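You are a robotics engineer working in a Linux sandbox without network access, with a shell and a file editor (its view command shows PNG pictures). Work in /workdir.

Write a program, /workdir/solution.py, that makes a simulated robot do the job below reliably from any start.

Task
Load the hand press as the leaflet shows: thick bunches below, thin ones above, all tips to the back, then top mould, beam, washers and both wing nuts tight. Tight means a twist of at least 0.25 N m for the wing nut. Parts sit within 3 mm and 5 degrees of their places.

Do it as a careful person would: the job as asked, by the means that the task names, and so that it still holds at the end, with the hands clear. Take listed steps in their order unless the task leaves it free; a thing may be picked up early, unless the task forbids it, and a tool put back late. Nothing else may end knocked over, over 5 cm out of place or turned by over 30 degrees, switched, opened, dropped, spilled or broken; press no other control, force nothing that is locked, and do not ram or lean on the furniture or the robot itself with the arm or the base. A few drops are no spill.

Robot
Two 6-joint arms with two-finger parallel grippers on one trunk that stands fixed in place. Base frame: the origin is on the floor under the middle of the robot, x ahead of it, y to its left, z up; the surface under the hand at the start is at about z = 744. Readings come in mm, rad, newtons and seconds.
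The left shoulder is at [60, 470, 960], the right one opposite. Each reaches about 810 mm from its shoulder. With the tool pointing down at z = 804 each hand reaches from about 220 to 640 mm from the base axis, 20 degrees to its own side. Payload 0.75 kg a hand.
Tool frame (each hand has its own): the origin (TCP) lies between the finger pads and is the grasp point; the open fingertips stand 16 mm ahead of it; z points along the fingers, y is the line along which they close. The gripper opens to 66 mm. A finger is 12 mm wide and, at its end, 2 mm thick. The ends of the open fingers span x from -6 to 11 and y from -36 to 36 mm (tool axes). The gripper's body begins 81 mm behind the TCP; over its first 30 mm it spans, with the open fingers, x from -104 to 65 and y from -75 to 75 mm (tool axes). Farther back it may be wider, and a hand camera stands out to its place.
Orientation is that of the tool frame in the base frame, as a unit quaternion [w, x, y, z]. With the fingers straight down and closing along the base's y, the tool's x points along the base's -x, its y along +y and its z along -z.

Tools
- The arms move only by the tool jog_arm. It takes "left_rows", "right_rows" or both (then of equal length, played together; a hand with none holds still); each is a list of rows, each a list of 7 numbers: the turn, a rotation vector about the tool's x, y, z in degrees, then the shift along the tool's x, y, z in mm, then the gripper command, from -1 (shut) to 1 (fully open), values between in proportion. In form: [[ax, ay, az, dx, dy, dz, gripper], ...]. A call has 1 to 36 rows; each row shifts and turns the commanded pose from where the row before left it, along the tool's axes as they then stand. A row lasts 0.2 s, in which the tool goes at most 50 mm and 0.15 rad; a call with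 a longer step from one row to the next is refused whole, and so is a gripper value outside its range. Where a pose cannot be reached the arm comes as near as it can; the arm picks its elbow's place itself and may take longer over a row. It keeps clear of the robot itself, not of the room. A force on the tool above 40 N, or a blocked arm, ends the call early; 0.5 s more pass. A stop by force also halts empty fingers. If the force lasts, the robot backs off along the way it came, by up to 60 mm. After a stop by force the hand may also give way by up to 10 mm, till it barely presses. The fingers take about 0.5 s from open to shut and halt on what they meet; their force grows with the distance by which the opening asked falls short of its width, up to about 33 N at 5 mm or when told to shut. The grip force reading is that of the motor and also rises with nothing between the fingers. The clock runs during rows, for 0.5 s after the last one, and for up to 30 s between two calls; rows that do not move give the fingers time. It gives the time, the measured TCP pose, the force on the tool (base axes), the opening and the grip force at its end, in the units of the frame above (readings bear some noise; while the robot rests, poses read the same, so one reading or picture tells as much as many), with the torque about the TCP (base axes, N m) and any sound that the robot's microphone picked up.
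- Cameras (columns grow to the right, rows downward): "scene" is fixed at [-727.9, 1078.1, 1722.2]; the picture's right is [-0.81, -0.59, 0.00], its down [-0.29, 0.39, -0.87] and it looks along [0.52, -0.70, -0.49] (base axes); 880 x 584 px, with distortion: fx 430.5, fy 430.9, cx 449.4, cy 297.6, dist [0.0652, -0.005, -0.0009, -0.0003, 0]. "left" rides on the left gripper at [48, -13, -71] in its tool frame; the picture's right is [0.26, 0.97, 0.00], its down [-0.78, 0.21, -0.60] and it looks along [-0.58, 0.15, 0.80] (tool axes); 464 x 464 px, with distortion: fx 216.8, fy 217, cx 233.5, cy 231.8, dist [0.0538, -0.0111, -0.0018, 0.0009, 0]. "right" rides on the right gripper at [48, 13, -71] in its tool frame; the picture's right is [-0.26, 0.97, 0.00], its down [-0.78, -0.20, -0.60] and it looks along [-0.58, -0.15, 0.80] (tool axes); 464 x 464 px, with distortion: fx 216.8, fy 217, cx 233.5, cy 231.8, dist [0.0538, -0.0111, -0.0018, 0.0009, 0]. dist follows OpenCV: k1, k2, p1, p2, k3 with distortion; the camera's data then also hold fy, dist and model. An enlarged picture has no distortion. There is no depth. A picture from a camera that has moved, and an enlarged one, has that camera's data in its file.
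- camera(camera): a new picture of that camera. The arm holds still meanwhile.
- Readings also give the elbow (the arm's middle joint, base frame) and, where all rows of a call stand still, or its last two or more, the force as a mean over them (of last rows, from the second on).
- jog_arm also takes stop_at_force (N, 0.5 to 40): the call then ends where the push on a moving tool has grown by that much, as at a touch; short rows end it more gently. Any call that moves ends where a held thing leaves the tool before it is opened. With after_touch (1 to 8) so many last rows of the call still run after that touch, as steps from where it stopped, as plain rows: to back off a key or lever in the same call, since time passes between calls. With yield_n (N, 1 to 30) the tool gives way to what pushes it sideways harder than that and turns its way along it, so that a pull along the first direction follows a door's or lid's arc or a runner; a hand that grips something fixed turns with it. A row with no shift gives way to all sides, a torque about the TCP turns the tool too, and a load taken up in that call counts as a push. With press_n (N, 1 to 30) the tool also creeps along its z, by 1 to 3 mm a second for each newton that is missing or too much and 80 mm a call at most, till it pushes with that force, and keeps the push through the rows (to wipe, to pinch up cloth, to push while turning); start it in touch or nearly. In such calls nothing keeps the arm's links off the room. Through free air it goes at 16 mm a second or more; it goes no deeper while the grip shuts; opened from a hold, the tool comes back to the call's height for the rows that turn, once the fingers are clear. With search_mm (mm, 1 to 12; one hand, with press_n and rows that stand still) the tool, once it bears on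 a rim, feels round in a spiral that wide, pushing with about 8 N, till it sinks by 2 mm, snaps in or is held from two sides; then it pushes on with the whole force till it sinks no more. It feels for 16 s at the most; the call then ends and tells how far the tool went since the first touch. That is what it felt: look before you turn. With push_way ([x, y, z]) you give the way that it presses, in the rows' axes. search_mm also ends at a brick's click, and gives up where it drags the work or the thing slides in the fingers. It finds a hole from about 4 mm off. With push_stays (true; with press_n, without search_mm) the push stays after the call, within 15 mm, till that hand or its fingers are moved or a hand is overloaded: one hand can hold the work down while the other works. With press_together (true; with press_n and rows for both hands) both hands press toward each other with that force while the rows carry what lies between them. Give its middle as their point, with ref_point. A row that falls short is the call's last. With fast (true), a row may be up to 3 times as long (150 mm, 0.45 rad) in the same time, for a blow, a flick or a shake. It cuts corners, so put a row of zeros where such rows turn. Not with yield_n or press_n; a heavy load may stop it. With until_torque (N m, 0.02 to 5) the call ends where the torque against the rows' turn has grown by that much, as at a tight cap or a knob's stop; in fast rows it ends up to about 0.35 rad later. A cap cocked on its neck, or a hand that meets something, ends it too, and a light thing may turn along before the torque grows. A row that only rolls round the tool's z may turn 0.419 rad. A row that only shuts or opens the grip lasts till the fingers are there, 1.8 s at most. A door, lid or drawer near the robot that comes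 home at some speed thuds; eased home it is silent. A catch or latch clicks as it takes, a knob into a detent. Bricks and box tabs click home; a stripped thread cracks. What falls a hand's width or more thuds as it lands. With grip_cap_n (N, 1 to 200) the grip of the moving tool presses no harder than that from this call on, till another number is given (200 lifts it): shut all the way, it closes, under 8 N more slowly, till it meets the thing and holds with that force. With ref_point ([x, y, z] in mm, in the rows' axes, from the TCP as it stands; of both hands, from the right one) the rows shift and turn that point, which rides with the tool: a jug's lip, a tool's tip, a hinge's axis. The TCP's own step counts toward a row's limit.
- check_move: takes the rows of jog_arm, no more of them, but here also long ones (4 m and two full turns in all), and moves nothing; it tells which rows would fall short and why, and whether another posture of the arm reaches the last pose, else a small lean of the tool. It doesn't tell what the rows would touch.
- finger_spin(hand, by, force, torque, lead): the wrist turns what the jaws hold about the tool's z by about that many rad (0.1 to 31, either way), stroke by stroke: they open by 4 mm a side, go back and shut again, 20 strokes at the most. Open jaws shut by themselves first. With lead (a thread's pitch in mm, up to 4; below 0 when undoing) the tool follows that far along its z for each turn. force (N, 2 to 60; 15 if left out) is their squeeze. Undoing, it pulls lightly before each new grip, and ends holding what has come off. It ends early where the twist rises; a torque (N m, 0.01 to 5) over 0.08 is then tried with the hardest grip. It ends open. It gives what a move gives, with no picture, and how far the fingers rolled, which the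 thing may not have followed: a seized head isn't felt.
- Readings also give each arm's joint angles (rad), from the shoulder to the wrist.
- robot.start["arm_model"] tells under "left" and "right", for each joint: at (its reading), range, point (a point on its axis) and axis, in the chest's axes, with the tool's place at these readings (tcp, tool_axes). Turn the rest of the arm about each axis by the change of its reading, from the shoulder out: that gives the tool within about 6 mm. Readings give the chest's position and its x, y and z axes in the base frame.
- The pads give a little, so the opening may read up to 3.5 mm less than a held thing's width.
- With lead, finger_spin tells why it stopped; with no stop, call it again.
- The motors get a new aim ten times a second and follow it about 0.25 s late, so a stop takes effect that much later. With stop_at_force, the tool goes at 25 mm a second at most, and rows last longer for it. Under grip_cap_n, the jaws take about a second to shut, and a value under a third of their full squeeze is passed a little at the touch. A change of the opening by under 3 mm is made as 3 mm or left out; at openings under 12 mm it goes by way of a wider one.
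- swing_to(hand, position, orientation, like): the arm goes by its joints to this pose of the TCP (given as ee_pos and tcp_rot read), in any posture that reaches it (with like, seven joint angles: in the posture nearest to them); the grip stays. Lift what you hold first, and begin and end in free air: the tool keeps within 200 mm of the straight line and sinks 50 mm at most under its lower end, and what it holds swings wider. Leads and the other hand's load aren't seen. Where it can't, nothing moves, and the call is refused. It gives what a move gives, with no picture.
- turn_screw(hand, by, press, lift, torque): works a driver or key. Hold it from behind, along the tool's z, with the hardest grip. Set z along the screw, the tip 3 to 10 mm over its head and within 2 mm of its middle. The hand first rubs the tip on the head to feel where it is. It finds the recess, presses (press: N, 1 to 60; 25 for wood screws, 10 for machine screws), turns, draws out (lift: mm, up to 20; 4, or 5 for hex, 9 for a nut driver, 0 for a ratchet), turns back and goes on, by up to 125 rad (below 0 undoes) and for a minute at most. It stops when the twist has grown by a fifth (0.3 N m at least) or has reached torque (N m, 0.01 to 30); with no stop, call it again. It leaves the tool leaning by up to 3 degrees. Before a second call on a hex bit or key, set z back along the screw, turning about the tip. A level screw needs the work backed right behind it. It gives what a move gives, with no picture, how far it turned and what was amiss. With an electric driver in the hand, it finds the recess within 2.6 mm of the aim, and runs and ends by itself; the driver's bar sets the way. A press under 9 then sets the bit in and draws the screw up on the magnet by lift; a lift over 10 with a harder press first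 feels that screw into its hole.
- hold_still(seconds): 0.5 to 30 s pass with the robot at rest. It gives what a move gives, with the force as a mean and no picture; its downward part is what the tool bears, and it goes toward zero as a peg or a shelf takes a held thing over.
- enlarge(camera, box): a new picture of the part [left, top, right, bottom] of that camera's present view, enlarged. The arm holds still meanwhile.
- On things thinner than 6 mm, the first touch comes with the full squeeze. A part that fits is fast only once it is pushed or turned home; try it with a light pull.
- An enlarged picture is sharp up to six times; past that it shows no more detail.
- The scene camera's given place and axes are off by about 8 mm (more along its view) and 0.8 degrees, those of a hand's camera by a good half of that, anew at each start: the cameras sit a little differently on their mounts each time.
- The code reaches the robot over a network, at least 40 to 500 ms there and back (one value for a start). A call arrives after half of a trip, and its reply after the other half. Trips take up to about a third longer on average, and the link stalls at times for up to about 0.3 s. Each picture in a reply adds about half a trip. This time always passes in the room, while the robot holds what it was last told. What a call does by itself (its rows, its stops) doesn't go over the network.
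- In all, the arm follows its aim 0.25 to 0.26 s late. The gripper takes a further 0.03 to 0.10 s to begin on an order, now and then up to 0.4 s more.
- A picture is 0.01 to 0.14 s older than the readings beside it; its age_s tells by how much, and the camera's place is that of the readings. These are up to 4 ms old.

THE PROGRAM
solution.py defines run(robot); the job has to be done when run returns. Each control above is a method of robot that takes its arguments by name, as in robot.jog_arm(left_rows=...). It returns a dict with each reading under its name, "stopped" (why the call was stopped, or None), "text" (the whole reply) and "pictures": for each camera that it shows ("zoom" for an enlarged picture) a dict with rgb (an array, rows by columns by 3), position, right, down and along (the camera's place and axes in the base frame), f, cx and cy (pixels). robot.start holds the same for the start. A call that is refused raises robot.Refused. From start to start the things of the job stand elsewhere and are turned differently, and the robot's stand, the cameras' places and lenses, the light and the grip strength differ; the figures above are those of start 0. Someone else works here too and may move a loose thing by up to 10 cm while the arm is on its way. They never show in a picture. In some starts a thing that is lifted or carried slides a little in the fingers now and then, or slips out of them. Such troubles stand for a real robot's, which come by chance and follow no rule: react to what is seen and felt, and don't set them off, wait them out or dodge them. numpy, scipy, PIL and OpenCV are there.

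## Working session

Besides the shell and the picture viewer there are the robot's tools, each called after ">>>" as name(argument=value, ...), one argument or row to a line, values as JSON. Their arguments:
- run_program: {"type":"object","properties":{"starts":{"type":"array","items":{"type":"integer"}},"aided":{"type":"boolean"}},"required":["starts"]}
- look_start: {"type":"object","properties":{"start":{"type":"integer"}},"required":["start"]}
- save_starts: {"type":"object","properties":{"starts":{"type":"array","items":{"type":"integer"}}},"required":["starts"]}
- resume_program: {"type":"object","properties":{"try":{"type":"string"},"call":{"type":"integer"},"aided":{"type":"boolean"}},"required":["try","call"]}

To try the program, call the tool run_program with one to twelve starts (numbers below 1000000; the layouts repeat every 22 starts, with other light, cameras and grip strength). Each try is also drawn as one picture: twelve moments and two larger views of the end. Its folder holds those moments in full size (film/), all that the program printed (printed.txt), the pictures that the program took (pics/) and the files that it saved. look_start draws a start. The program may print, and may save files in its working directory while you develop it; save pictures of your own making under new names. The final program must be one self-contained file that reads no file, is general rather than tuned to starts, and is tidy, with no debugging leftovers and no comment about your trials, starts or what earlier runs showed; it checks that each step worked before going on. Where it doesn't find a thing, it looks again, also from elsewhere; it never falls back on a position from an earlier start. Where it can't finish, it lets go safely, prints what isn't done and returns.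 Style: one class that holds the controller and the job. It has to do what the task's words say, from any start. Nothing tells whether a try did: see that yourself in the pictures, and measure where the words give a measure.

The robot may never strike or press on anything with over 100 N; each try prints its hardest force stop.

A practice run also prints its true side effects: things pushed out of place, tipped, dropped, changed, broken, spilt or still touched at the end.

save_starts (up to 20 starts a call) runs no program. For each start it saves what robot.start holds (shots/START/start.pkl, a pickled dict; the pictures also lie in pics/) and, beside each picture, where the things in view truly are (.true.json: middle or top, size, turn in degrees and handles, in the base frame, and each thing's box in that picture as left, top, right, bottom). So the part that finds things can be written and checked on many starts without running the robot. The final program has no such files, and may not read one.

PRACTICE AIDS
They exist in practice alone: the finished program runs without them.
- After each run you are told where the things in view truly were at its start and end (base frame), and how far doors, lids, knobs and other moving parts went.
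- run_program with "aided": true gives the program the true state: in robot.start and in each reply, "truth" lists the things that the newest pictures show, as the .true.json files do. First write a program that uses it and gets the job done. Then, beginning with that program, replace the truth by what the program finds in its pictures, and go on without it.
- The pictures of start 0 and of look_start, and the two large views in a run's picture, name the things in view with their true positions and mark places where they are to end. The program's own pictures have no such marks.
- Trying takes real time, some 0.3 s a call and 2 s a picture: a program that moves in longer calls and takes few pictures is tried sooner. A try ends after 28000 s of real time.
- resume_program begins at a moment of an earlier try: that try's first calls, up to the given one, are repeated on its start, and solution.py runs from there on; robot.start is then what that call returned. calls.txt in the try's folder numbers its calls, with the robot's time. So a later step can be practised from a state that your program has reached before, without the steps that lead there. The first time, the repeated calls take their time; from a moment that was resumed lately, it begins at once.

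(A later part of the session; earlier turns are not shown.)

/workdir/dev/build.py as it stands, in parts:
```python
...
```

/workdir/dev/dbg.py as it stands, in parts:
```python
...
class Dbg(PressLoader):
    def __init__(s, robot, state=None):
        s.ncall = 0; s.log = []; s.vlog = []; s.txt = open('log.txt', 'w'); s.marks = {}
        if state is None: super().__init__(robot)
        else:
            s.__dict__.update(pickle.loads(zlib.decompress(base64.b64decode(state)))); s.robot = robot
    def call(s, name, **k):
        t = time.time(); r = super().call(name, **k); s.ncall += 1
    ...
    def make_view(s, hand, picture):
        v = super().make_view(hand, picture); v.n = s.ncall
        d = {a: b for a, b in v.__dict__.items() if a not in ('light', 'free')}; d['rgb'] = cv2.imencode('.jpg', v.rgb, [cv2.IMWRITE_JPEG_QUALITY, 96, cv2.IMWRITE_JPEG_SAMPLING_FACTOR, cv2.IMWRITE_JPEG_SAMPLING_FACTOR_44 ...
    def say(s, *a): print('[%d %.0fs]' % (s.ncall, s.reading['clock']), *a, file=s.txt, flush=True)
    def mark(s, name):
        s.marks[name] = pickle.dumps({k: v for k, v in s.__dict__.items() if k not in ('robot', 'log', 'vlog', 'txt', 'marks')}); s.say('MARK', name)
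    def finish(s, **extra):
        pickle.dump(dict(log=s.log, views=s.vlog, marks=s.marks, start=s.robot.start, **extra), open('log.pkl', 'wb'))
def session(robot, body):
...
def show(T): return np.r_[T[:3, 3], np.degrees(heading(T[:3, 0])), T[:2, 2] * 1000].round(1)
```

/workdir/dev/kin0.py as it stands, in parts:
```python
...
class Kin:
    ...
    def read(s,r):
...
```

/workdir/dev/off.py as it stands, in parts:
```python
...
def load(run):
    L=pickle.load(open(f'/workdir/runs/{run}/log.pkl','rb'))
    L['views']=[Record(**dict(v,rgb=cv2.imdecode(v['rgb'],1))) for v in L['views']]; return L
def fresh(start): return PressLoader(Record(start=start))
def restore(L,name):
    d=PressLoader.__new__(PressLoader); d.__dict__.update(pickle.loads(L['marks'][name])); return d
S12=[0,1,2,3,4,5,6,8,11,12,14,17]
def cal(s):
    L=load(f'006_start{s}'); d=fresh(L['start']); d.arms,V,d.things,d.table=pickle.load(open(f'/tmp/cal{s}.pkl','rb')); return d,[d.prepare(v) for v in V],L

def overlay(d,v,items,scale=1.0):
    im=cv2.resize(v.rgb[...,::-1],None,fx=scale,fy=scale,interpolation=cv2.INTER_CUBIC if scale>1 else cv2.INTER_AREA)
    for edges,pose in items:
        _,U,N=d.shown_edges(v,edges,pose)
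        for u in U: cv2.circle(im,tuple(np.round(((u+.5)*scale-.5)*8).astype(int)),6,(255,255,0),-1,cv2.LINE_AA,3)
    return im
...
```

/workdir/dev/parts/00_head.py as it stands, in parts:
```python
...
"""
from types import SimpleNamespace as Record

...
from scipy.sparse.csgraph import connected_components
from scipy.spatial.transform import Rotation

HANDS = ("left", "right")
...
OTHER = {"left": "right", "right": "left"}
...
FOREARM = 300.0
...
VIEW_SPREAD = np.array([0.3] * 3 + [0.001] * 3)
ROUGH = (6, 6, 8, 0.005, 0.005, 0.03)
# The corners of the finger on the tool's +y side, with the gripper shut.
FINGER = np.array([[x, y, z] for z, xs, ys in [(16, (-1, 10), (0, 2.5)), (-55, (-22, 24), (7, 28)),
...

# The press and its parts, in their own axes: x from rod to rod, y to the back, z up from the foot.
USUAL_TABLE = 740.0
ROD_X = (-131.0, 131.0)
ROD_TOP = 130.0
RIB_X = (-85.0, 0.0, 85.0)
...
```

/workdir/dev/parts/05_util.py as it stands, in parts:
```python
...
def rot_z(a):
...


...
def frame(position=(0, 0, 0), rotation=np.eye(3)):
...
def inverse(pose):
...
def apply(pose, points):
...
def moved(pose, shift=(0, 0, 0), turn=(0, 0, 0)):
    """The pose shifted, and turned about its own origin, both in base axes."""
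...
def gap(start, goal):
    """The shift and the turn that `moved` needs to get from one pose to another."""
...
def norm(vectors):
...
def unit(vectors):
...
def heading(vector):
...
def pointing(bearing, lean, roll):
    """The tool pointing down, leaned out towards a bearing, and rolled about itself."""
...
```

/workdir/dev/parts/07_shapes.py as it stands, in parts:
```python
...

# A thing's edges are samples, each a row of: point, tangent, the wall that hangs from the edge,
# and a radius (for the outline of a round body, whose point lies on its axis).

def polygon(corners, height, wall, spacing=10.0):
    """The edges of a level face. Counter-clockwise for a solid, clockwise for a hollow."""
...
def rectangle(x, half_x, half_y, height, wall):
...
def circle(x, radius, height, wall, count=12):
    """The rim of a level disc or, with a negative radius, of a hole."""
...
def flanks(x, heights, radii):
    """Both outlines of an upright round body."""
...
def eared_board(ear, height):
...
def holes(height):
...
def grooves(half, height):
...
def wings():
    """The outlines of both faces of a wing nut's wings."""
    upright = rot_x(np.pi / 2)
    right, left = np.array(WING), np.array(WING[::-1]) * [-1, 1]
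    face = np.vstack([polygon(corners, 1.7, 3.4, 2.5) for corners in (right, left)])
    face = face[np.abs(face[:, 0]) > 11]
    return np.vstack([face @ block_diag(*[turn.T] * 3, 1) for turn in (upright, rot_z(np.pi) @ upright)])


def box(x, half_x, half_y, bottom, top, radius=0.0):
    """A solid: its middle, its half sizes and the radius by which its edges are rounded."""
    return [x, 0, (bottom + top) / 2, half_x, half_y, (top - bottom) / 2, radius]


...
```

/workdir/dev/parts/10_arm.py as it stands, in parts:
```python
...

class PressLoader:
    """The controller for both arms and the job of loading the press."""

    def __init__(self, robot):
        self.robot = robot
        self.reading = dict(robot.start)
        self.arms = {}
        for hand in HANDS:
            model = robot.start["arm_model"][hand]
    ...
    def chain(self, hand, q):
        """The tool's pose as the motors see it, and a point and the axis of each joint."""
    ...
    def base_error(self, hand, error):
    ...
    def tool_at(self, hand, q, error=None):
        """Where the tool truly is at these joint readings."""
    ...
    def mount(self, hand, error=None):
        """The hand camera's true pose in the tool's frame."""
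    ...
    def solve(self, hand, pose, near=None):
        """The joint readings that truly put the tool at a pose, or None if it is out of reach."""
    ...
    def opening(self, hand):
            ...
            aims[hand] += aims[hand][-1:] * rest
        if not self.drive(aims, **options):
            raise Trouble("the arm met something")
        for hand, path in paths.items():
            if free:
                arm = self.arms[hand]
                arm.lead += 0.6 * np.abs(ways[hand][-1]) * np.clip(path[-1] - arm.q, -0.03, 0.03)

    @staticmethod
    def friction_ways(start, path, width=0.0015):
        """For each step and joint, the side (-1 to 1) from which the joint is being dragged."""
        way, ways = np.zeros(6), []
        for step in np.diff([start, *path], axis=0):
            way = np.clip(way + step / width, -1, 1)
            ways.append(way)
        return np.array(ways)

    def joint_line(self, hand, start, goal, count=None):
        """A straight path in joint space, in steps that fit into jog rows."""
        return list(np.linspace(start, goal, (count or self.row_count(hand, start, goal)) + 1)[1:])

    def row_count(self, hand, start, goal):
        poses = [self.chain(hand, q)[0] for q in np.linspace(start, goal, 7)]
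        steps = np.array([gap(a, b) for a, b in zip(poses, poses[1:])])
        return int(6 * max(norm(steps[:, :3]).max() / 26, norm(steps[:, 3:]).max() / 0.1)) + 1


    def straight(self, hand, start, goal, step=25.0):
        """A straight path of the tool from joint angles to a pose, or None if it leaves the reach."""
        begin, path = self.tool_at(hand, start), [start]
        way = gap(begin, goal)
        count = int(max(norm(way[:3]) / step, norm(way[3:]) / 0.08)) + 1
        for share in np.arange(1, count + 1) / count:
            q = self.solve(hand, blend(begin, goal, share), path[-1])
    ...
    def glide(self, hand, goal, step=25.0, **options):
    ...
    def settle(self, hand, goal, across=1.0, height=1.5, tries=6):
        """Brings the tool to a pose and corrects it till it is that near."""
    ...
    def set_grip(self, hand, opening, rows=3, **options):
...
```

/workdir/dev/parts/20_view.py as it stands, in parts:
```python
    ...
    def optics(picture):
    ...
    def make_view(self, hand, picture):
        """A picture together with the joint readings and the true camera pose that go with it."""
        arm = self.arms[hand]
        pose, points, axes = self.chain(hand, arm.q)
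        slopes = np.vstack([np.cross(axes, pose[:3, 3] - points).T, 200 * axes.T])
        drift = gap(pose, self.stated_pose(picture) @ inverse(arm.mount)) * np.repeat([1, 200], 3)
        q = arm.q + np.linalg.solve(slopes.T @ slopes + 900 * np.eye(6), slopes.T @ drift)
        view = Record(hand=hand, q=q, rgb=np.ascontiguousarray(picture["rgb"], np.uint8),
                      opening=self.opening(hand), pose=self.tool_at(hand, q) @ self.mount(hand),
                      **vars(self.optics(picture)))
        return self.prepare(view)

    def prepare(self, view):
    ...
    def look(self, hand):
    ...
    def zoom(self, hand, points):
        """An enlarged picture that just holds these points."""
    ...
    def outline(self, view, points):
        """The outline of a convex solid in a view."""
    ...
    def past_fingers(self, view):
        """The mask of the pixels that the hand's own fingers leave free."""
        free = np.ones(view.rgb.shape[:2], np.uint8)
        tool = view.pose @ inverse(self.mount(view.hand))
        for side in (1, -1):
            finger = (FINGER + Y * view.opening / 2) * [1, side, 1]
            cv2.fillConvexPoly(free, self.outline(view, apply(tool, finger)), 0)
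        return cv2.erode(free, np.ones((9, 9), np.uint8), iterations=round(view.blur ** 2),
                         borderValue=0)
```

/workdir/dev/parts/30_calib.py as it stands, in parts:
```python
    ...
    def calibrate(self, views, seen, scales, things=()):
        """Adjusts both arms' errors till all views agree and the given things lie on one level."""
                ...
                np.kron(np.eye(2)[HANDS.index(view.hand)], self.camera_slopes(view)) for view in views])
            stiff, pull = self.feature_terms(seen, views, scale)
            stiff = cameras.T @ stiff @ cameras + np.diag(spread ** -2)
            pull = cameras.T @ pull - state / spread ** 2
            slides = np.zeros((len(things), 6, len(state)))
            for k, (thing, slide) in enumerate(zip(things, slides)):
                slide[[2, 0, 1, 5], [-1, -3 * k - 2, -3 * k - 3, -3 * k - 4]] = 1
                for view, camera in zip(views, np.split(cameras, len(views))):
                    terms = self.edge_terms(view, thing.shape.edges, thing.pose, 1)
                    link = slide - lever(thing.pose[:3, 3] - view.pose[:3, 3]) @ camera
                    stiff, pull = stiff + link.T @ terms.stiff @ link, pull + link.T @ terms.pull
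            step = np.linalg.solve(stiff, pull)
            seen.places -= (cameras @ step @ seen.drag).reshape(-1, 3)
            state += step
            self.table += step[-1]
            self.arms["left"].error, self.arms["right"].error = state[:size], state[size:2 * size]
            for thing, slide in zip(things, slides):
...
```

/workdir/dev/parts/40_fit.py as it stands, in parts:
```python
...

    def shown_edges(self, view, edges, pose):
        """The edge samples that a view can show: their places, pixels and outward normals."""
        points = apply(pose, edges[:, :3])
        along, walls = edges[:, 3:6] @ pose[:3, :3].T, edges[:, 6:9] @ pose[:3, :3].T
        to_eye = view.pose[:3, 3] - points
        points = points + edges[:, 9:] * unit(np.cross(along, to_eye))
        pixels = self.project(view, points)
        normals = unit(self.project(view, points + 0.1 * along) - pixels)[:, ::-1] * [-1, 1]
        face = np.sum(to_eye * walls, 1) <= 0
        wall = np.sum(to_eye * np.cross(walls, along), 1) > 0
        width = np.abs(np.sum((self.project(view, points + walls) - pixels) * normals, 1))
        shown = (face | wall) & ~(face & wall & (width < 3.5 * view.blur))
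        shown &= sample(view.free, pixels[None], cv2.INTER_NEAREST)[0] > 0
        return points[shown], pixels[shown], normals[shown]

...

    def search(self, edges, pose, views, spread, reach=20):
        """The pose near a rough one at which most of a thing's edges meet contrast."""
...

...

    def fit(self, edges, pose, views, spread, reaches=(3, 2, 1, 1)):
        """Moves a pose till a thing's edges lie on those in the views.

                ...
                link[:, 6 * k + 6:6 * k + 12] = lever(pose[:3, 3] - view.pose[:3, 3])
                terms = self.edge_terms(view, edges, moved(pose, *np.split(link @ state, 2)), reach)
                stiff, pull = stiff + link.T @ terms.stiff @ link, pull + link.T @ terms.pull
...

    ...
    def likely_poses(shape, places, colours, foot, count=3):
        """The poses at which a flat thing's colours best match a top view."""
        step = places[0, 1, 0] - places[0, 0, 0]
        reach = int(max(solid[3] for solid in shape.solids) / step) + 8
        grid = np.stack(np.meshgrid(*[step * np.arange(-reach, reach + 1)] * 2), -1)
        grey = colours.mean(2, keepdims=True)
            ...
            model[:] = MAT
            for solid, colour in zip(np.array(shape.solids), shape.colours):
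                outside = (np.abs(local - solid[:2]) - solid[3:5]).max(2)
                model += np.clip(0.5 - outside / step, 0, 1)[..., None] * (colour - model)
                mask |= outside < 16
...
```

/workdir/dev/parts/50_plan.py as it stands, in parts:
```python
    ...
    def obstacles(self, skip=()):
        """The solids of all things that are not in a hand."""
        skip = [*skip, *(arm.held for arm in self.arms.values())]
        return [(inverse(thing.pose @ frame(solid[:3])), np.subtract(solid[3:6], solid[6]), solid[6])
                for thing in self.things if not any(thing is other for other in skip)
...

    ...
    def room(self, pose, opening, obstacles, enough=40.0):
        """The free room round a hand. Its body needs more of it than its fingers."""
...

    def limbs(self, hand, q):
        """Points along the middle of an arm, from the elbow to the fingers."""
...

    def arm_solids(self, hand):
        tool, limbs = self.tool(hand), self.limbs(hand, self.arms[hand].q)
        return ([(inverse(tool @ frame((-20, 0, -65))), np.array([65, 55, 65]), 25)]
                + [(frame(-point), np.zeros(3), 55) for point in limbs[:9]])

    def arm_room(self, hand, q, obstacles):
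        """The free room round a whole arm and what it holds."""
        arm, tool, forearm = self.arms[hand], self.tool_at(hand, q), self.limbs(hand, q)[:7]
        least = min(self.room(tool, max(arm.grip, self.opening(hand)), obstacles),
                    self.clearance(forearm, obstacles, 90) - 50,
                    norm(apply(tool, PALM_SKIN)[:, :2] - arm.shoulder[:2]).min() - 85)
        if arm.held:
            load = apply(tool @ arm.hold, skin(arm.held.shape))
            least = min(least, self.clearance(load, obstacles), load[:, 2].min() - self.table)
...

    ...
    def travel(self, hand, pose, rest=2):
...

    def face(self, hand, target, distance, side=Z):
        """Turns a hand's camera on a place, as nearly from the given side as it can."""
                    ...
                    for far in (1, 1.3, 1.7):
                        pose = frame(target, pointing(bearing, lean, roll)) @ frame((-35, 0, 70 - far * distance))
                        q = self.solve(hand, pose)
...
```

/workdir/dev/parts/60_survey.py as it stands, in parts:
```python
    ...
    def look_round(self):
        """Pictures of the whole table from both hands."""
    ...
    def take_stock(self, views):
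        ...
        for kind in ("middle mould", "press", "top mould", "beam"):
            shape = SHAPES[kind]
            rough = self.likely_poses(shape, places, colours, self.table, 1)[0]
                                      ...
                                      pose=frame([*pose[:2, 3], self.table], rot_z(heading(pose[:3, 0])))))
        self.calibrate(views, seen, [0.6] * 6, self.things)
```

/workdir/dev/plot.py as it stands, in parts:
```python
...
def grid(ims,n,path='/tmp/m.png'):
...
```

View /tmp/m.png

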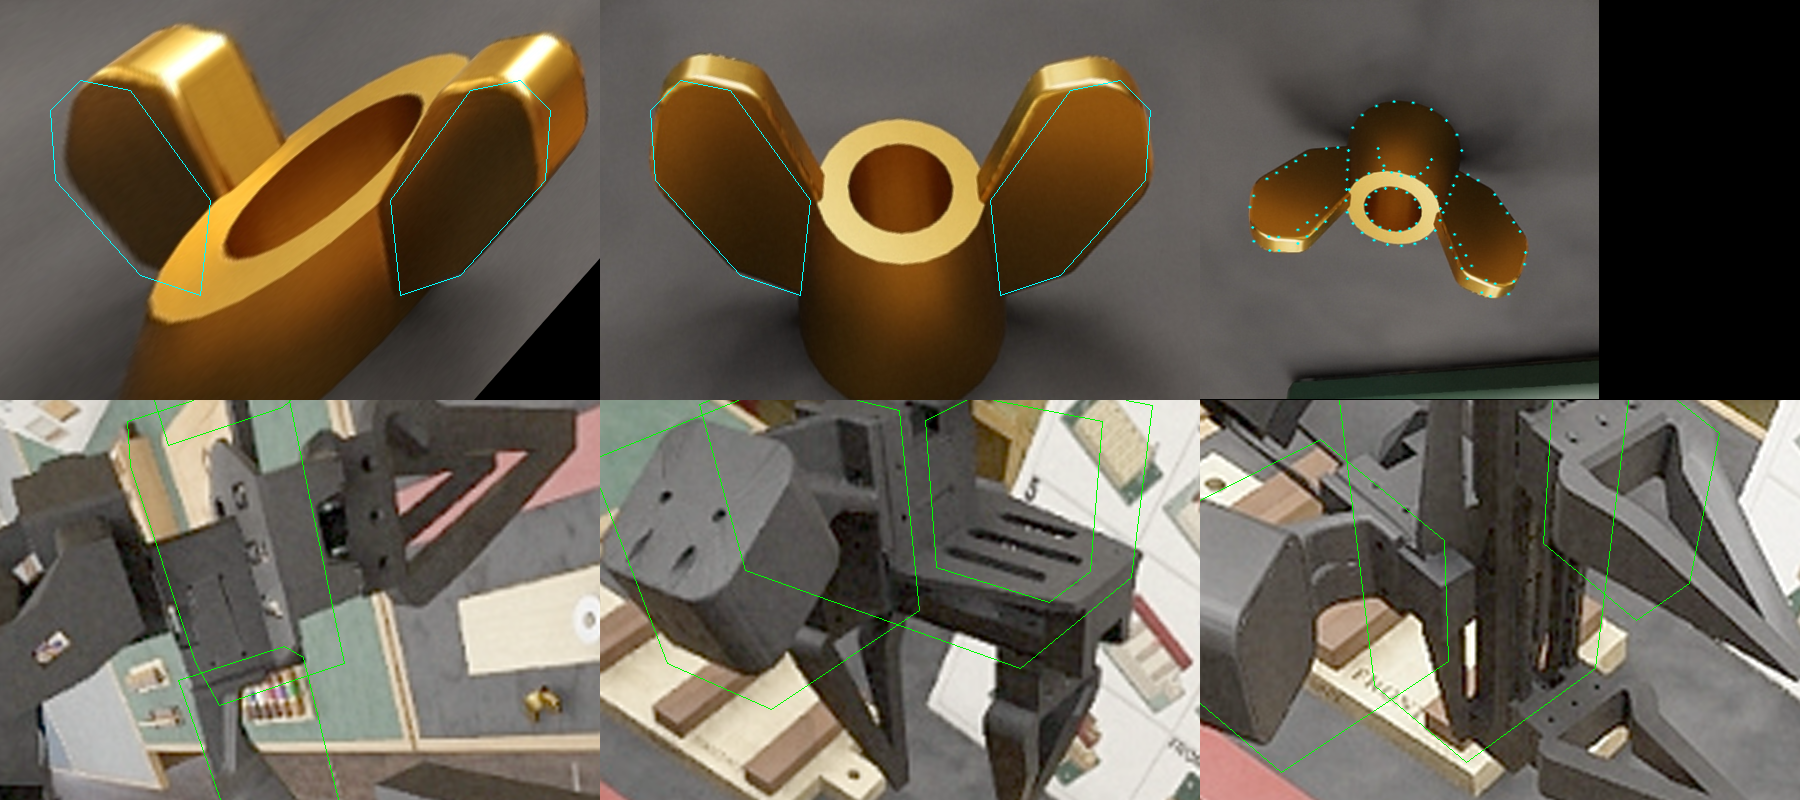

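```bash
cd /workdir/dev; python3 - <<'E'
p='parts/07_shapes.py'; s=open(p).read()
s=s[s.index("\n# A thing's edges"):s.index("def box(")].replace("polygon(corners, 1.7, 3.4, 2.5)","polygon(corners, 1.9, 3.8, 2.5)")+'''def solid(corners):
    """A convex solid: its corners and the planes of its faces."""
    corners = np.array(corners, float)
    planes = np.unique(ConvexHull(corners).equations.round(5), axis=0)
    return Record(corners=corners, planes=planes)


def placed(solids, pose):
    back = inverse(pose)
    return [Record(corners=apply(pose, s.corners), planes=s.planes @ back) for s in solids]


def distance(body, points):
    """How far points lie outside a solid; a little less than that near its edges."""
    return (points @ body.planes[:, :3].T + body.planes[:, 3]).max(-1)


def block(low, high):
    return solid(list(product(*zip(low, high))))


def box(x, half_x, half_y, top):
    return block((x - half_x, -half_y, 0), (x + half_x, half_y, top))


def lathe(x, profile, count=12):
    """An upright round solid, from its heights and radii."""
    return solid([[x + r * np.cos(a), r * np.sin(a), z] for z, r in profile
                  for a in np.arange(count) * 2 * np.pi / count])


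def skin(solids, spacing):
    """Points that cover the faces of some solids."""
    points = []
    for body in solids:
        points.append(body.corners)
        for triangle in body.corners[ConvexHull(body.corners).simplices]:
            count = int(2 * norm(np.ptp(triangle, axis=0)) / spacing) + 1
            shares = [(i, j, count - i - j) for i in range(count + 1) for j in range(count + 1 - i)]
            points.append(np.array(shares) @ triangle / count)
    points = np.vstack(points)
    return points[np.unique(points // spacing, axis=0, return_index=True)[1]]


def shape(edges, solids, spacing=9.0, **more):
    return Record(edges=np.vstack(edges), solids=solids, skin=skin(solids, spacing), **more)


def bunch(radius):
    """A bunch, upright about its middle, with its tip at the top."""
    heights = np.r_[-60:40:5, 43:63:3]
    profile = [(-65, radius), (43, radius), (52, 0.86 * radius), (59, 0.6 * radius), (65, 0.25 * radius)]
    return shape([flanks(0, heights, np.interp(heights, *zip(*profile))), circle(0, -radius, -65, -100, 24),
                  circle(0, 0.25 * radius, 65, 10, 8)], [lathe(0, profile)], 5, radius=radius)


MAT, PALE, ORANGE = (75, 72, 72), (230, 218, 180), (220, 175, 125)
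BROWN, RED, GREEN, WHITE = (130, 88, 68), (175, 60, 58), (58, 90, 72), (215, 212, 208)
WING = [(9, 2), (16, 4.2), (25, 14.5), (24.8, 20), (21.5, 24), (15.5, 23.3), (8, 12)]
SHAPES = {
    "press": shape(
        [rectangle(0, 111, 75, 36, 24), grooves(10.75, 36),
         *(flanks(x, np.arange(40, 126, 5), 5) for x in ROD_X)],
        [box(0, 162, 85, 12), box(0, 111, 75, 36), *(lathe(x, [(0, 5), (ROD_TOP, 5)]) for x in ROD_X)],
        colours=[GREEN, PALE]),
    "middle mould": shape([eared_board(172, 26), holes(26), grooves(8.7, 26)],
                          [box(0, 111, 75, 26), box(0, 172, 20, 26)], colours=[ORANGE] * 2),
    "top mould": shape(
        [eared_board(150, 18), holes(18), *(rectangle(x, 12.7, 67.5, 34, 16) for x in RIB_X)],
        [box(0, 111, 75, 18), box(0, 150, 20, 18), *(box(x, 12.7, 67.5, 34) for x in RIB_X)],
        colours=[PALE] * 2 + [BROWN] * 3),
    "beam": shape([rectangle(0, 150, 19, 20, 20), holes(20)], [box(0, 150, 19, 20)], colours=[RED]),
    "washer": shape([circle(0, 15, 2, 2, 32), circle(0, -5.3, 2, 2, 16)],
                    [lathe(0, [(0, 15), (2, 15)], 16)], 4),
    "wing nut": shape(
        [wings(), circle(0, 8.5, 12, 12, 20), circle(0, -5, 12, 12, 16), circle(0, -10.5, 0, -12, 20),
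         circle(0, 5, 0, -12, 16), flanks(0, [2, 4, 6, 8, 10], [10.2, 9.8, 9.5, 9.2, 8.8])],
        [lathe(0, [(0, 10.5), (12, 8.5)], 16),
         *(solid([[side * x, y, z] for x, z in WING for y in (-2, 2)]) for side in (1, -1))], 4),
    "thick bunch": bunch(10.0),
    "thin bunch": bunch(8.0),
}

# The gripper in the tool's frame: the finger on the +y side when shut, and the body behind it.
FINGER = solid([[x, y, z] for z, xs, ys in [(16, (-1, 10), (0, 2.5)), (-55, (-22, 24), (7, 28)),
                                            (-75, (-26, 24), (9, 34))] for x in xs for y in ys])
PALM = [block((-22, -75, -112), (22, 75, -81)), block((-104, -22, -135), (-22, 22, -88)),
        block((22, -28, -110), (65, 28, -66)), block((-35, -38, -235), (35, 38, -112))]
FINGER_SKIN = np.vstack([skin([FINGER], 9), *(p for p in skin([FINGER], 3) if p[2] > 2)])
PALM_SKIN = np.vstack([skin(PALM[:3], 14), skin(PALM[3:], 30)])

'''
open(p,'w').write(s)
p='parts/00_head.py'; s=open(p).read()
a=s.index("# The corners of the finger"); b=s.index("# The press and its parts")
s=(s[:a]+"\n"+s[b:]).replace("from types","from itertools import product\nfrom types").replace("from scipy.spatial.transform","from scipy.spatial import ConvexHull\nfrom scipy.spatial.transform")
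open(p,'w').write(s)

p='parts/20_view.py'; s=open(p).read()
a=s.index("        tool = view.pose @ inverse"); b=s.index("        return cv2.erode")
s=s[:a]+'''        for finger in self.hand_solids(view.pose @ inverse(self.mount(view.hand)), view.opening)[:2]:
            cv2.fillConvexPoly(free, self.outline(view, finger.corners), 0)
'''+s[b:]
s=s.replace("                      **vars(self.optics(picture)))","                      blockers=self.arm_solids(OTHER[hand]), **vars(self.optics(picture)))")
open(p,'w').write(s)

p='parts/40_fit.py'; s=open(p).read()
s=s.replace('''    def shown_edges(self, view, edges, pose):
        """The edge samples that a view can show: their places, pixels and outward normals."""
''','''    @staticmethod
    def hidden(points, eye, solids):
        """Which points are hidden from the eye by one of the solids."""
        hidden = np.zeros(len(points), bool)
        for body in solids:
            near = points @ body.planes[:, :3].T + body.planes[:, 3] + 0.4
            far = body.planes[:, :3] @ eye + body.planes[:, 3] + 0.4
            doubtful = ~np.any((near > 0) & (far > 0), 1)
            if doubtful.any():
                near = near[doubtful]
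                share = near / (near - far + 1e-9)
                hidden[doubtful] |= np.where(near > 0, share, 0).max(1) < np.where(far > 0, share, 1).min(1)
        return hidden

    def shown_edges(self, view, thing, pose):
        """The edge samples that a view can show: their places, pixels and outward normals."""
        edges = thing.shape.edges
''')
s=s.replace('''        return points[shown], pixels[shown], normals[shown]''','''        shown[shown] = ~self.hidden(points[shown], view.pose[:3, 3], view.blockers
                                    + placed(thing.shape.solids, pose) + thing.screens)
        return points[shown], pixels[shown], normals[shown]''')
s=s.replace("view, edges, pose","view, thing, pose").replace("view, edges, moved","view, thing, moved").replace("def search(self, edges, pose,","def search(self, thing, pose,").replace("def fit(self, edges, pose,","def fit(self, thing, pose,")
s=s.replace("reach = int(max(solid[3] for solid in shape.solids) / step) + 8","reach = int(norm(shape.solids[0].corners[:, :2]).max() / step) + 13")
s=s.replace("step * np.arange(-reach, reach + 1)] * 2), -1)","step * np.arange(-reach, reach + 1)] * 2), -1)")
s=s.replace('''            for solid, colour in zip(np.array(shape.solids), shape.colours):
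                outside = (np.abs(local - solid[:2]) - solid[3:5]).max(2)
''','''            for body, colour in zip(shape.solids, shape.colours):
                low, high = body.corners.min(0)[:2], body.corners.max(0)[:2]
                outside = np.maximum(low - local, local - high).max(2)
''')
open(p,'w').write(s)
p='parts/30_calib.py'; s=open(p).read(); s=s.replace("view, thing.shape.edges,","view, thing,"); open(p,'w').write(s)

p='parts/50_plan.py'; s=open(p).read()
a=s.index("        return [(inverse(thing.pose"); b=s.index("    @staticmethod\n    def fingers")
s=s[:a]+'''        return [body for thing in self.things if thing not in skip
                for body in placed(thing.shape.solids, thing.pose)]

    @staticmethod
    def clearance(points, obstacles, enough=40.0):
        """How near the points come to the obstacles."""
        middle = points.mean(0)
        size = norm(points - middle).max()
        return min([enough] + [distance(body, points).min() for body in obstacles
                               if distance(body, middle) - size < enough])

    @staticmethod
    def hand_solids(tool, opening):
        return [*placed([FINGER], tool @ frame(Y * opening / 2)),
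                *placed([FINGER], tool @ frame(-Y * opening / 2, np.diag([1, -1, 1]))), *placed(PALM, tool)]

'''+s[b:]
a=s.index("    def limbs("); b=s.index("        least = min(self.room(")
s=s[:a]+'''    def arm_solids(self, hand):
        _, points, axes = self.chain(hand, self.arms[hand].q)
        along = unit(points[3] - points[2])
        forearm = frame(points[2], np.column_stack([np.cross(axes[2], along), axes[2], along]))
        return self.hand_solids(self.tool(hand), self.opening(hand)) + placed([FOREARM_SOLID], forearm)

    def arm_room(self, hand, q, obstacles):
        """The free room round a whole arm and what it holds."""
        arm, tool = self.arms[hand], self.tool_at(hand, q)
        forearm = np.linspace(*self.chain(hand, q)[1][2:4], 7)
'''+s[b:]
s=s.replace("skin(arm.held.shape)","arm.held.shape.skin").replace("def face(self, hand, target, distance,","def face(self, hand, target, range_,").replace("far * distance","far * range_")
open(p,'w').write(s)
open('parts/07_shapes.py','a').write("FOREARM_SOLID = block((-40, -40, -40), (40, 40, FOREARM))\n\n")
p='parts/10_arm.py'; s=open(p).read()
s=s.replace("class PressLoader:",'''class Thing:
    """Something on the table. `screens` are the solids that may hide it from a camera."""

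    def __init__(self, kind, pose):
        self.kind, self.shape, self.pose, self.screens = kind, SHAPES[kind], pose, []


class PressLoader:''')
open(p,'w').write(s)
p='parts/60_survey.py'; s=open(p).read()
a=s.index("            shape = SHAPES[kind]"); b=s.index("        self.calibrate(views, seen, [0.6]")
s=s[:a]+'''            thing = Thing(kind, self.likely_poses(SHAPES[kind], places, colours, self.table, 1)[0])
            pose = self.fit(thing, self.search(thing, thing.pose, views, ROUGH), views, ROUGH).pose
            if not self.things:
                self.table = pose[2, 3]
            thing.pose = frame([*pose[:2, 3], self.table], rot_z(heading(pose[:3, 0])))
            self.things.append(thing)
'''+s[b:]
open(p,'w').write(s)

# debugging state: plain data only
p='dbg.py'; s=open(p).read()
s=s.replace("s.robot = robot\n","s.robot = robot; unpack(s)\n")
a=s.index("        s.marks[name] ="); b=s.index("    def finish")
s=s[:a]+'''        D = {k: v for k, v in s.__dict__.items() if k not in ('robot', 'log', 'vlog', 'txt', 'marks')}
        s.marks[name] = pickle.dumps(pack(D)); s.say('MARK', name)
'''+s[b:]
s=s.replace("s.vlog.append(d); return v","d['things'] = [(t.kind, t.pose.copy()) for t in s.things]; s.vlog.append(d); return v")
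PK='''
def pack(D):
    T = D['things']; ix = lambda v: ('#', T.index(v)) if isinstance(v, Thing) else v
    D = {k: ix(v) for k, v in D.items()}; D['things'] = [{k: ix(v) for k, v in vars(t).items() if k not in ('shape', 'screens')} for t in T]
    D['arms'] = {h: Record(**{k: ix(v) for k, v in vars(a).items()}) for h, a in D['arms'].items()}; return D
def unpack(s):
    T = [Thing(t['kind'], t['pose']) for t in s.things]
    for t, u in zip(T, s.things): t.__dict__.update(u)
    s.things = T
    for o in [s, *T, *s.arms.values()]:
        for k, v in list(vars(o).items()):
            if isinstance(v, tuple) and len(v) == 2 and isinstance(v[0], str) and v[0] == '#': setattr(o, k, T[v[1]])
'''
open(p,'w').write(s+PK)
p='off.py'; s=open(p).read()
s=s.replace("name])); return d","name])); unpack(d); return d").replace("Record(**dict(v,rgb","Record(**dict({'blockers':[],**v},rgb").replace("for edges,pose in items","for th,pose in items").replace("(v,edges,pose)","(v,th,pose)")
s=s.replace("'rb')); return d,[d.prepare(v) for v in V],L","'rb')); unpack(d); return d,[d.prepare(v) for v in V],L")
open(p,'w').write(s+PK)
E
cat > c1.py <<'E'
from off import *
from multiprocessing import Pool
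cv2.setNumThreads(1)
def one(s):
    L=load(f'006_start{s}'); d=fresh(L['start']); V=[d.prepare(v) for v in L['views']]; t=time.time()
    d.take_stock(V)
    print(s,'%.1f'%d.table,np.array([d.fit(th,th.pose,V,ROUGH,(1,)).share for th in d.things]),np.std([v.play/VIEW_SPREAD for v in V]).round(2),'%.0f'%(time.time()-t))
    for v in V: del v.light
    pickle.dump((d.arms,V,pack(vars(d))['things'],d.table),open(f'/tmp/cal{s}.pkl','wb'))
print(len(FINGER_SKIN),len(PALM_SKIN),{k:len(v.skin) for k,v in SHAPES.items()})
with Pool(2) as p: p.map(one,S12)
E
python3 c1.py
```

```text
185 329 {'press': 2233, 'middle mould': 1272, 'top mould': 1440, 'beam': 484, 'washer': 60, 'wing nut': 176, 'thick bunch': 363, 'thin bunch': 312}
2 731.0 [0.98 0.93 0.96 1.  ] 0.31 10
3 747.1 [0.99 0.93 0.99 1.  ] 0.31 10
4 736.0 [0.99 0.95 0.98 0.98] 0.33 10
5 733.3 [0.99 0.93 0.94 1.  ] 0.29 11
11 748.5 [0.99 0.93 0.99 1.  ] 0.34 11
12 734.9 [0.99 0.92 0.99 0.99] 0.37 11
0 745.0 [0.98 0.92 0.97 1.  ] 0.32 12
1 732.2 [0.98 0.93 0.98 1.  ] 0.38 11
6 734.3 [0.92 0.92 0.98 0.98] 0.42 11
8 738.0 [0.95 0.92 0.98 1.  ] 0.32 11
14 743.8 [0.98 0.93 0.98 1.  ] 0.31 11
17 732.1 [0.98 0.92 0.97 0.99] 0.62 11
```

```bash
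cd /workdir/dev; cat >> dbg.py <<'E'
def get(d, kind): return [t for t in d.things if t.kind == kind][0]
def ball(c, r): return np.array(c) + r * np.r_[np.eye(3), -np.eye(3)]
def lag(d, h='left'): a = d.arms[h]; return ((d.solve(h, d.base_error(h, a.error) @ a.command, a.q) + a.error[:6] - a.q) * 1000).round(1)
def tell(d, name): d.say([(t['centre'], t['yaw'], t['tilt']) for t in getattr(d, 'truth', []) if name in t['name']])
def state(d, tag, h='left'): d.say(tag, d.tool(h)[:3, 3] - Z * d.table, 'open', d.opening(h), d.reading[h + '_grasp_force'], 'lag', lag(d, h), 'F', d.reading[h + '_wrist_force'], d.reading[h + '_ft_torque'], d.reading.get('sound', ''))
E
cat > t3.py <<'E'
def body(d):
    V=[d.make_view(h,d.robot.start['pictures'][h]) for h in HANDS]+d.look_round(); d.take_stock(V); d.mark('surveyed')
    m=get(d,'middle mould'); d.face('right',m.pose[:3,3],300,unit([0.3,-1,0.6]))
    for lean,roll,depth in [(0,np.pi,3),(0,np.pi,5),(0,np.pi,7),(0.45,np.pi,6),(0.45,0,6),(0.6,0,8)]:
        R=pointing(np.pi/2,lean,roll); low=(FINGER.corners@R.T)[:,2].min(); c=R@[4,0,14]
        G=m.pose@frame([0,-c[1],26-depth-low],R); d.arms['left'].grip=32
        d.travel('left',moved(G,40*Z)); d.settle('left',moved(G,12*Z)); d.settle('left',G,1,0.7); d.say('err',gap(G,d.tool('left'))[:3])
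        d.set_grip('left',0,5); state(d,('shut',lean,roll,depth)); d.say('err',gap(G,d.tool('left'))[:3])
        d.glide('left',moved(G,35*Z),6,free=False,rest=3); state(d,'up'); d.zoom('right',ball(G[:3,3],110)); tell(d,'middle')
        d.glide('left',G,6,free=False,rest=1); d.set_grip('left',32); d.glide('left',moved(G,35*Z),6,free=False,rest=3); state(d,'empty')
        v=d.look('left'); f=d.fit(m,d.search(m,m.pose,[v],[4,4,0,0,0,.03]),[v],[4,4,.3,.002,.002,.03]); d.say(show(f.pose),f.share); m.pose=f.pose
    d.say(d.reading['text'])
def run(robot): session(robot,body)
E
python3 build.py t3.py; cat > v1.py <<'E'
from off import *
import os
run=sys.argv[1]; print(open(f'../runs/{run}/log.txt').read()[-9000:]); L=load(run); sz=int(sys.argv[2]) if len(sys.argv)>2 else 300
ims=[]
for v in L['views']:
    if v.focal[0]>230:
        im=cv2.resize(v.rgb[...,::-1],(sz,sz),interpolation=cv2.INTER_AREA); cv2.putText(im,str(v.n),(3,14),0,.5,(0,255,255),1); ims.append(im)
if ims: grid(ims,min(len(ims),1800//sz))
E
```

```text
(no output)
```

>>> run_program(
  starts=[4],
  aided=true,
)

```text
start 4: the program ran to its end; ended at 196 s after 124 calls; force stops 0; side effects: none; picture: runs/010_start4/film.png
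truly, at the start (base frame, mm): middle mould middle [345.0, 57.0, 749.0], turned -84.0 degrees; top mould middle [542.0, 510.0, 752.0], turned -84.0 degrees; press beam middle [382.0, 485.0, 745.0], turned -87.0 degrees; thick bunch middle [558.0, -164.0, 754.0], turned 6.0 degrees; thick bunch middle [570.0, -103.0, 746.0], turned 174.0 degrees; thick bunch middle [604.0, -417.0, 746.0], turned -158.0 degrees; thick bunch middle [569.0, -272.0, 754.0], turned 6.0 degrees; thick bunch middle [573.0, -308.0, 754.0], turned 6.0 degrees; thick bunch middle [577.0, -343.0, 754.0], turned -174.0 degrees; thin bunch middle [393.0, -470.0, 744.0], turned -46.0 degrees; thin bunch middle [364.0, -217.0, 752.0], turned 2.0 degrees; thin bunch middle [365.0, -253.0, 752.0], turned 2.0 degrees; thin bunch middle [366.0, -289.0, 752.0], turned -178.0 degrees; thin bunch middle [394.0, -127.0, 744.0], turned 176.0 degrees; thin bunch middle [368.0, -361.0, 752.0], turned 2.0 degrees; press washer middle [294.0, 384.0, 753.0], turned -85.0 degrees
truly, at the end (base frame, mm): middle mould middle [336.0, 67.0, 749.0], turned -83.0 degrees; top mould middle [542.0, 510.0, 752.0], turned -84.0 degrees; press beam middle [382.0, 485.0, 745.0], turned -87.0 degrees; thick bunch middle [558.0, -164.0, 754.0], turned 6.0 degrees; thick bunch middle [570.0, -103.0, 746.0], turned 174.0 degrees; thick bunch middle [604.0, -417.0, 746.0], turned -158.0 degrees; thick bunch middle [569.0, -272.0, 754.0], turned 6.0 degrees; thin bunch middle [393.0, -470.0, 744.0], turned -46.0 degrees; thin bunch middle [364.0, -217.0, 752.0], turned 2.0 degrees; thin bunch middle [365.0, -253.0, 752.0], turned 2.0 degrees; thin bunch middle [366.0, -289.0, 752.0], turned -178.0 degrees; thin bunch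 middle [394.0, -127.0, 744.0], turned 176.0 degrees; thin bunch middle [368.0, -361.0, 752.0], turned 2.0 degrees; press washer middle [294.0, 384.0, 753.0], turned -85.0 degrees; press washer middle [298.0, 329.0, 753.0], turned -85.0 degrees; wing nut middle [229.0, 452.0, 744.0], turned 110.0 degrees
```

```bash
cd /workdir/dev; python3 v1.py 010_start4 | cut -c1-260
```

```text
[32 54s] MARK surveyed
[42 83s] err [0.42 0.46 0.2 ]
[43 85s] ('shut', 0, 3.141592653589793, 3) [337.2   56.11  39.35] open 17.1 33.1 lag [  0.9 -11.8  -9.   -1.2   2.7   3.4] F [-7.3, 12.4, 2.3] [-0.31, -0.2, 0.0] 
[43 85s] err [0.41 0.37 0.35]
[44 87s] up [335.14  58.73  64.54] open 17.1 33.4 lag [  0.1 -53.5 -11.8   0.1   4.6   8.5] F [1.9, -2.7, -13.0] [-0.24, -0.27, -0.05] 
[45 87s] [([342.0, 60.0, 774.0], -84.0, 0)]
[48 93s] empty [336.54  56.52  70.89] open 32.2 0.0 lag [ -1.8 -38.9 -15.1   0.3  11.6   4.3] F [1.3, -1.8, -8.6] [-0.32, -0.18, 0.03] 
[49 93s] [338.9  58.1 736.6 -83.7   0.   -0.5] 0.8991596638655462
[54 99s] err [-0.11  0.34 -0.61]
[55 101s] ('shut', 0, 3.141592653589793, 5) [335.3   56.86  38.91] open 17.1 33.4 lag [  0.7  -6.2 -10.6   0.    8.    2.7] F [-5.5, 8.6, 6.0] [-0.13, -0.21, -0.09] 
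[55 101s] err [ 0.4  -0.76  1.87]
[56 104s] up [332.51  60.91  62.09] open 17.1 33.1 lag [ -0.4 -52.2 -14.8   0.2   7.6   2.6] F [0.8, -1.1, -13.3] [-0.34, -0.12, 0.01] 
[57 104s] [([340.0, 62.0, 771.0], -84.0, 1)]
[60 110s] empty [334.26  58.72  67.5 ] open 32.2 0.0 lag [  0.  -42.5 -12.2  -1.7   8.9   5. ] F [-0.5, 0.2, -9.1] [-0.36, -0.11, 0.02] 
[61 110s] [336.5  61.  736.7 -83.6  -0.3  -0.7] 0.8803418803418803
[66 116s] err [0.09 0.32 0.29]
[67 118s] ('shut', 0, 3.141592653589793, 7) [333.18  60.26  38.77] open 17.1 32.6 lag [ 5.   0.  -3.4 -6.5  6.5  6.5] F [-2.2, 1.3, 11.0] [-0.17, -0.13, 0.03] 
[67 118s] err [ 0.66 -0.3   3.64]
[68 120s] up [329.93  63.13  61.21] open 17.1 33.1 lag [  1.3 -47.6 -18.2  -2.4  10.6   3.2] F [0.9, -2.5, -12.8] [-0.31, -0.18, 0.02] 
[69 120s] [([337.0, 65.0, 771.0], -83.0, 0)]
[72 126s] empty [331.36  59.66  68.43] open 32.2 0.1 lag [ -2.7 -36.9 -10.6  -0.7   6.5   6.8] F [1.7, -2.8, -7.6] [-0.14, -0.23, -0.02] 
[73 126s] [334.5  61.5 736.7 -83.7  -0.5  -0.8] 0.8983050847457628
[86 141s] err [ 0.11 -0.39 13.64]
[87 143s] ('shut', 0.45, 3.141592653589793, 6) [325.05  60.14  47.07] open 0.0 24.2 lag [  -4.4  110.4   10.4  -62.1 -110.9  112.9] F [-1.7, 2.3, 3.4] [-0.27, -0.04, -0.2] 
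[87 143s] err [ 0.17 -0.22 12.05]
[88 145s] up [325.49  59.99  70.15] open 0.0 24.0 lag [  -3.8   76.3   10.6  -53.7 -106.2  102.9] F [0.2, 0.3, -9.3] [-0.29, 0.01, -0.15] 
[89 145s] [([338.0, 62.0, 749.0], -84.0, 0)]
[92 150s] empty [327.27  55.84  80.9 ] open 31.8 0.0 lag [  -6.4   87.3   27.5  -63.4 -131.9  121.9] F [0.2, -1.7, -7.4] [-0.24, 0.09, -0.1] 
[93 150s] [334.4  61.3 736.7 -83.7  -0.7  -0.7] 0.8986486486486487
[103 168s] err [ 0.07  0.51 -0.67]
[104 170s] ('shut', 0.45, 0, 6) [333.95  61.24  41.34] open 17.1 33.0 lag [  -1.1  138.6   -3.9  -73.  -124.8  126.8] F [-6.0, 13.5, 8.3] [-0.29, 0.03, -0.16] 
[104 170s] err [2.03 0.25 2.42]
[105 172s] up [332.86  62.39  62.59] open 17.1 33.2 lag [  -1.6   80.4   14.5  -66.9 -128.2  118.3] F [0.8, -0.6, -14.0] [-0.24, -0.04, -0.2] 
[106 172s] [([338.0, 64.0, 769.0], -83.0, 0)]
[109 178s] empty [335.14  57.19  71.28] open 32.2 0.1 lag [  -4.7   91.9   19.4  -67.4 -130.7  123. ] F [0.0, 1.4, -7.5] [-0.29, -0.07, -0.19] 
[110 178s] [333.2  62.6 736.8 -83.6  -0.1  -0.3] 0.9576271186440678
[117 186s] err [ 0.08 -0.25  0.64]
[118 188s] ('shut', 0.6, 0, 8) [330.62  62.35  41.2 ] open 17.1 32.4 lag [  1.3 153.1 -17.2 -83.9 -93.4 157.9] F [-2.3, 7.0, 9.4] [-0.07, -0.09, -0.09] 
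[118 188s] err [2.01 0.25 4.11]
[119 190s] up [329.57  65.33  59.91] open 17.1 32.4 lag [  2.3  91.6  -1.5 -87.6 -98.2 153. ] F [1.1, -0.7, -13.8] [-0.25, 0.12, -0.14] 
[120 190s] [([336.0, 67.0, 767.0], -83.0, 0)]
[123 196s] empty [331.39  60.37  67.03] open 32.2 0.0 lag [   0.3   99.4    8.3  -88.6 -102.8  153.5] F [1.7, -3.0, -8.4] [-0.19, 0.11, -0.09] 
[124 196s] [331.8  65.6 736.8 -83.1   0.1  -0.2] 0.9565217391304348
[124 196s] clock: 195.8
left_ee_pos: [330.9, 50.8, 805.2]
left_tcp_rot: [0.311, 0.005, 0.95, 0.029]
left_wrist_force: [1.7, -3.0, -8.4]
left_mean force: [0.83, -0.81, -8.1]
left_ft_torque: [-0.19, 0.11, -0.09]
left_opening: 32.2
left_grasp_force: 0.0
left_joint angles: [1.229, 0.651, 0.0, 1.635, -0.843, 0.873, 1.782]
left_elbow: [137.1, 254.0, 1163.0]
right_ee_pos: [428.5, -95.1, 878.3]
right_tcp_rot: [-0.255, 0.777, -0.398, -0.415]
right_wrist_force: [-10.0, -4.6, 3.0]
right_mean force: [-10.65, -5.19, 2.55]
right_ft_torque: [-0.12, -0.27, -0.09]
right_opening: 66.1
right_grasp_force: 0.0
right_joint angles: [0.466, 0.77, 0.0, 1.326, 1.047, 1.363, -2.142]
right_elbow: [285.1, -357.1, 1134.0]
left joints allow a turn about the tool's z of: [4.712, -1.222]
chest position: [0.0, -0.1, 959.8]
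chest axes: [[1.0, 0.0, 0.0], [0.0, 1.0, 0.0], [0.0, 0.0, 1.0]]
```

View /tmp/m.png

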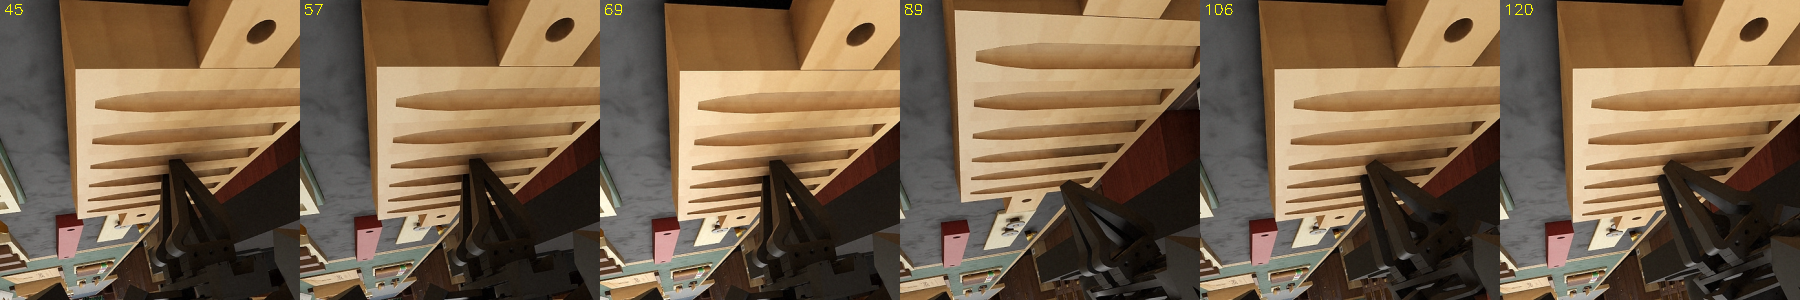

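```bash
cd /workdir/dev; python3 -c "
from off import *
L=load('010_start4'); d=restore(L,'surveyed'); base=set(L['log'][2]['r'])
print(d.arms['left'].limits.T)
for l in L['log'][72:87]:
    q=l['q']['left']; print(l['n'],l['r']['clock'],q,gap(d.chain('left',q)[0],l['cmd']['left'])*[1,1,1,1e3,1e3,1e3],{k:v for k,v in l['r'].items() if k not in base and 'mean' not in k and k!='truth' and not k.startswith('right')})
" | cut -c1-420
```

```text
[[-3.05 -1.82  0.03 -3.05 -1.83 -3.05]
 [ 3.05  1.22  3.11  3.05  2.2   3.05]]Traceback (most recent call last):
  File "<string>", line 6, in <module>
    q=l['q']['left']; print(l['n'],l['r']['clock'],q,gap(d.chain('left',q)[0],l['cmd']['left'])*[1,1,1,1e3,1e3,1e3],{k:v for k,v in l['r'].items() if k not in base and 'mean' not in k and k!='truth' and not k.startswith('right')})
                                   ~~~~~~^^^^^^^^^
KeyError: 'clock'
```

```bash
cd /workdir/dev; python3 -c "
from off import *
L=load('010_start4'); d=restore(L,'surveyed'); base=set(L['log'][0]['r'])
for l in L['log'][71:87]:
    q=l['q']['left']; print(l['n'],l['r'].get('clock'),q,(gap(d.chain('left',q)[0],l['cmd']['left'])*[1,1,1,1e3,1e3,1e3]).round(0),{k:v for k,v in l['r'].items() if k not in base and 'mean' not in k and k!='truth' and not k.startswith('right')})
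print(L['start']['text'][-900:])
" | cut -c1-420; sed -n 72,78p ../runs/010_start4/calls.txt | cut -c1-300
```

```text
72 125.6 [ 1.    0.69  1.42 -0.05  1.03 -2.13] [  5.  -6.  21. -34. -23.   9.] {}
73 None [ 1.    0.69  1.42 -0.05  1.03 -2.13] [  5.  -6.  21. -34. -23.   9.] {'taken': ''}
74 128.5 [ 1.19  0.61  1.62 -0.63  0.85 -1.56] [  1.  -3.  16. -26. -11.  -0.] {}
75 129.9 [ 1.19  0.66  1.62 -0.66  0.81 -1.52] [ 1. -0.  3. -8.  1. -3.] {}
76 130.9 [ 1.19  0.66  1.62 -0.65  0.81 -1.53] [ 2.  1.  2. -8.  2.  3.] {}
77 131.9 [ 1.18  0.66  1.62 -0.65  0.8  -1.53] [  2.   1.   1. -10.   2.   5.] {}
78 132.9 [ 1.18  0.66  1.62 -0.65  0.8  -1.53] [  1.   1.   0. -11.   2.   7.] {}
79 133.9 [ 1.18  0.66  1.62 -0.65  0.8  -1.53] [  1.   1.  -1. -12.   3.   8.] {}
80 135.0 [ 1.18  0.66  1.62 -0.65  0.8  -1.53] [  1.   1.  -2. -12.   3.  10.] {}
81 135.8 [ 1.18  0.66  1.62 -0.65  0.8  -1.53] [  1.   0. -14. -15.   5.  11.] {'left hand out of reach, approached as far as the arm can': "row 1 (row 1: the arm would meet the robot's body; short by 6.0 mm and 0.0 rad)"}
82 136.8 [ 1.18  0.66  1.62 -0.65  0.8  -1.53] [  0.   1. -23. -17.   7.  12.] {'left hand out of reach, approached as far as the arm can': "row 2 (row 2: the arm would meet the robot's body; short by 7.0 mm and 0.0 rad)"}
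83 137.9 [ 1.18  0.66  1.62 -0.65  0.8  -1.53] [ -0.   1. -31. -18.   9.  13.] {'left hand out of reach, approached as far as the arm can': "row 2 (row 2: the arm would meet the robot's body; short by 7.0 mm and 0.0 rad)"}
84 138.9 [ 1.18  0.66  1.62 -0.65  0.8  -1.53] [ -1.   2. -39. -18.  12.  13.] {'left hand out of reach, approached as far as the arm can': "row 2 (row 2: the arm would meet the robot's body; short by 7.0 mm and 0.0 rad)"}
85 139.9 [ 1.18  0.66  1.62 -0.65  0.8  -1.53] [ -2.   2. -47. -20.  14.  14.] {'left hand out of reach, approached as far as the arm can': "row 2 (row 2: the arm would meet the robot's body; short by 7.0 mm and 0.0 rad)"}
86 140.9 [ 1.18  0.66  1.62 -0.65  0.8  -1.53] [ -3.   3. -56. -21.  17.  16.] {'left hand out of reach, approached as far as the arm can': "row 2 (row 2: the arm would meet the robot's body; short by 7.0 mm and 0.0 rad)"}
87 142.8 [ 1.18  0.67  1.62 -0.65  0.8  -1.53] [ -3.   3. -54. -21.  15.  12.] {}
clock: 0.0
left_ee_pos: [326.2, 134.3, 1044.3]
left_tcp_rot: [-0.006, 0.002, 1.0, 0.006]
left_wrist_force: [-0.1, -0.2, -0.5]
left_ft_torque: [0.03, 0.02, -0.02]
left_opening: 66.1
left_grasp_force: 0.0
left_joint angles: [0.899, 0.251, 0.0, 1.293, 0.002, 1.614, 0.895]
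left_elbow: [142.0, 367.0, 1236.0]
right_ee_pos: [314.1, -161.6, 1103.5]
right_tcp_rot: [-0.004, -0.002, 1.0, -0.004]
right_wrist_force: [0.3, 0.7, 1.0]
right_ft_torque: [0.01, -0.03, 0.01]
right_opening: 66.1
right_grasp_force: 0.0
right_joint angles: [0.881, 0.164, 0.0, 1.215, 0.002, 1.775, 0.876]
right_elbow: [128.9, -387.0, 1246.0]
chest position: [0.0, -0.1, 959.8]
chest axes: [[1.0, 0.0, 0.0], [0.0, 1.0, 0.0], [0.0, 0.0, 1.0]]
72 125.6 s jog_arm
73 125.7 s camera
74 128.5 s jog_arm
75 129.9 s jog_arm
76 130.9 s jog_arm
77 131.9 s jog_arm
78 132.9 s jog_arm
```

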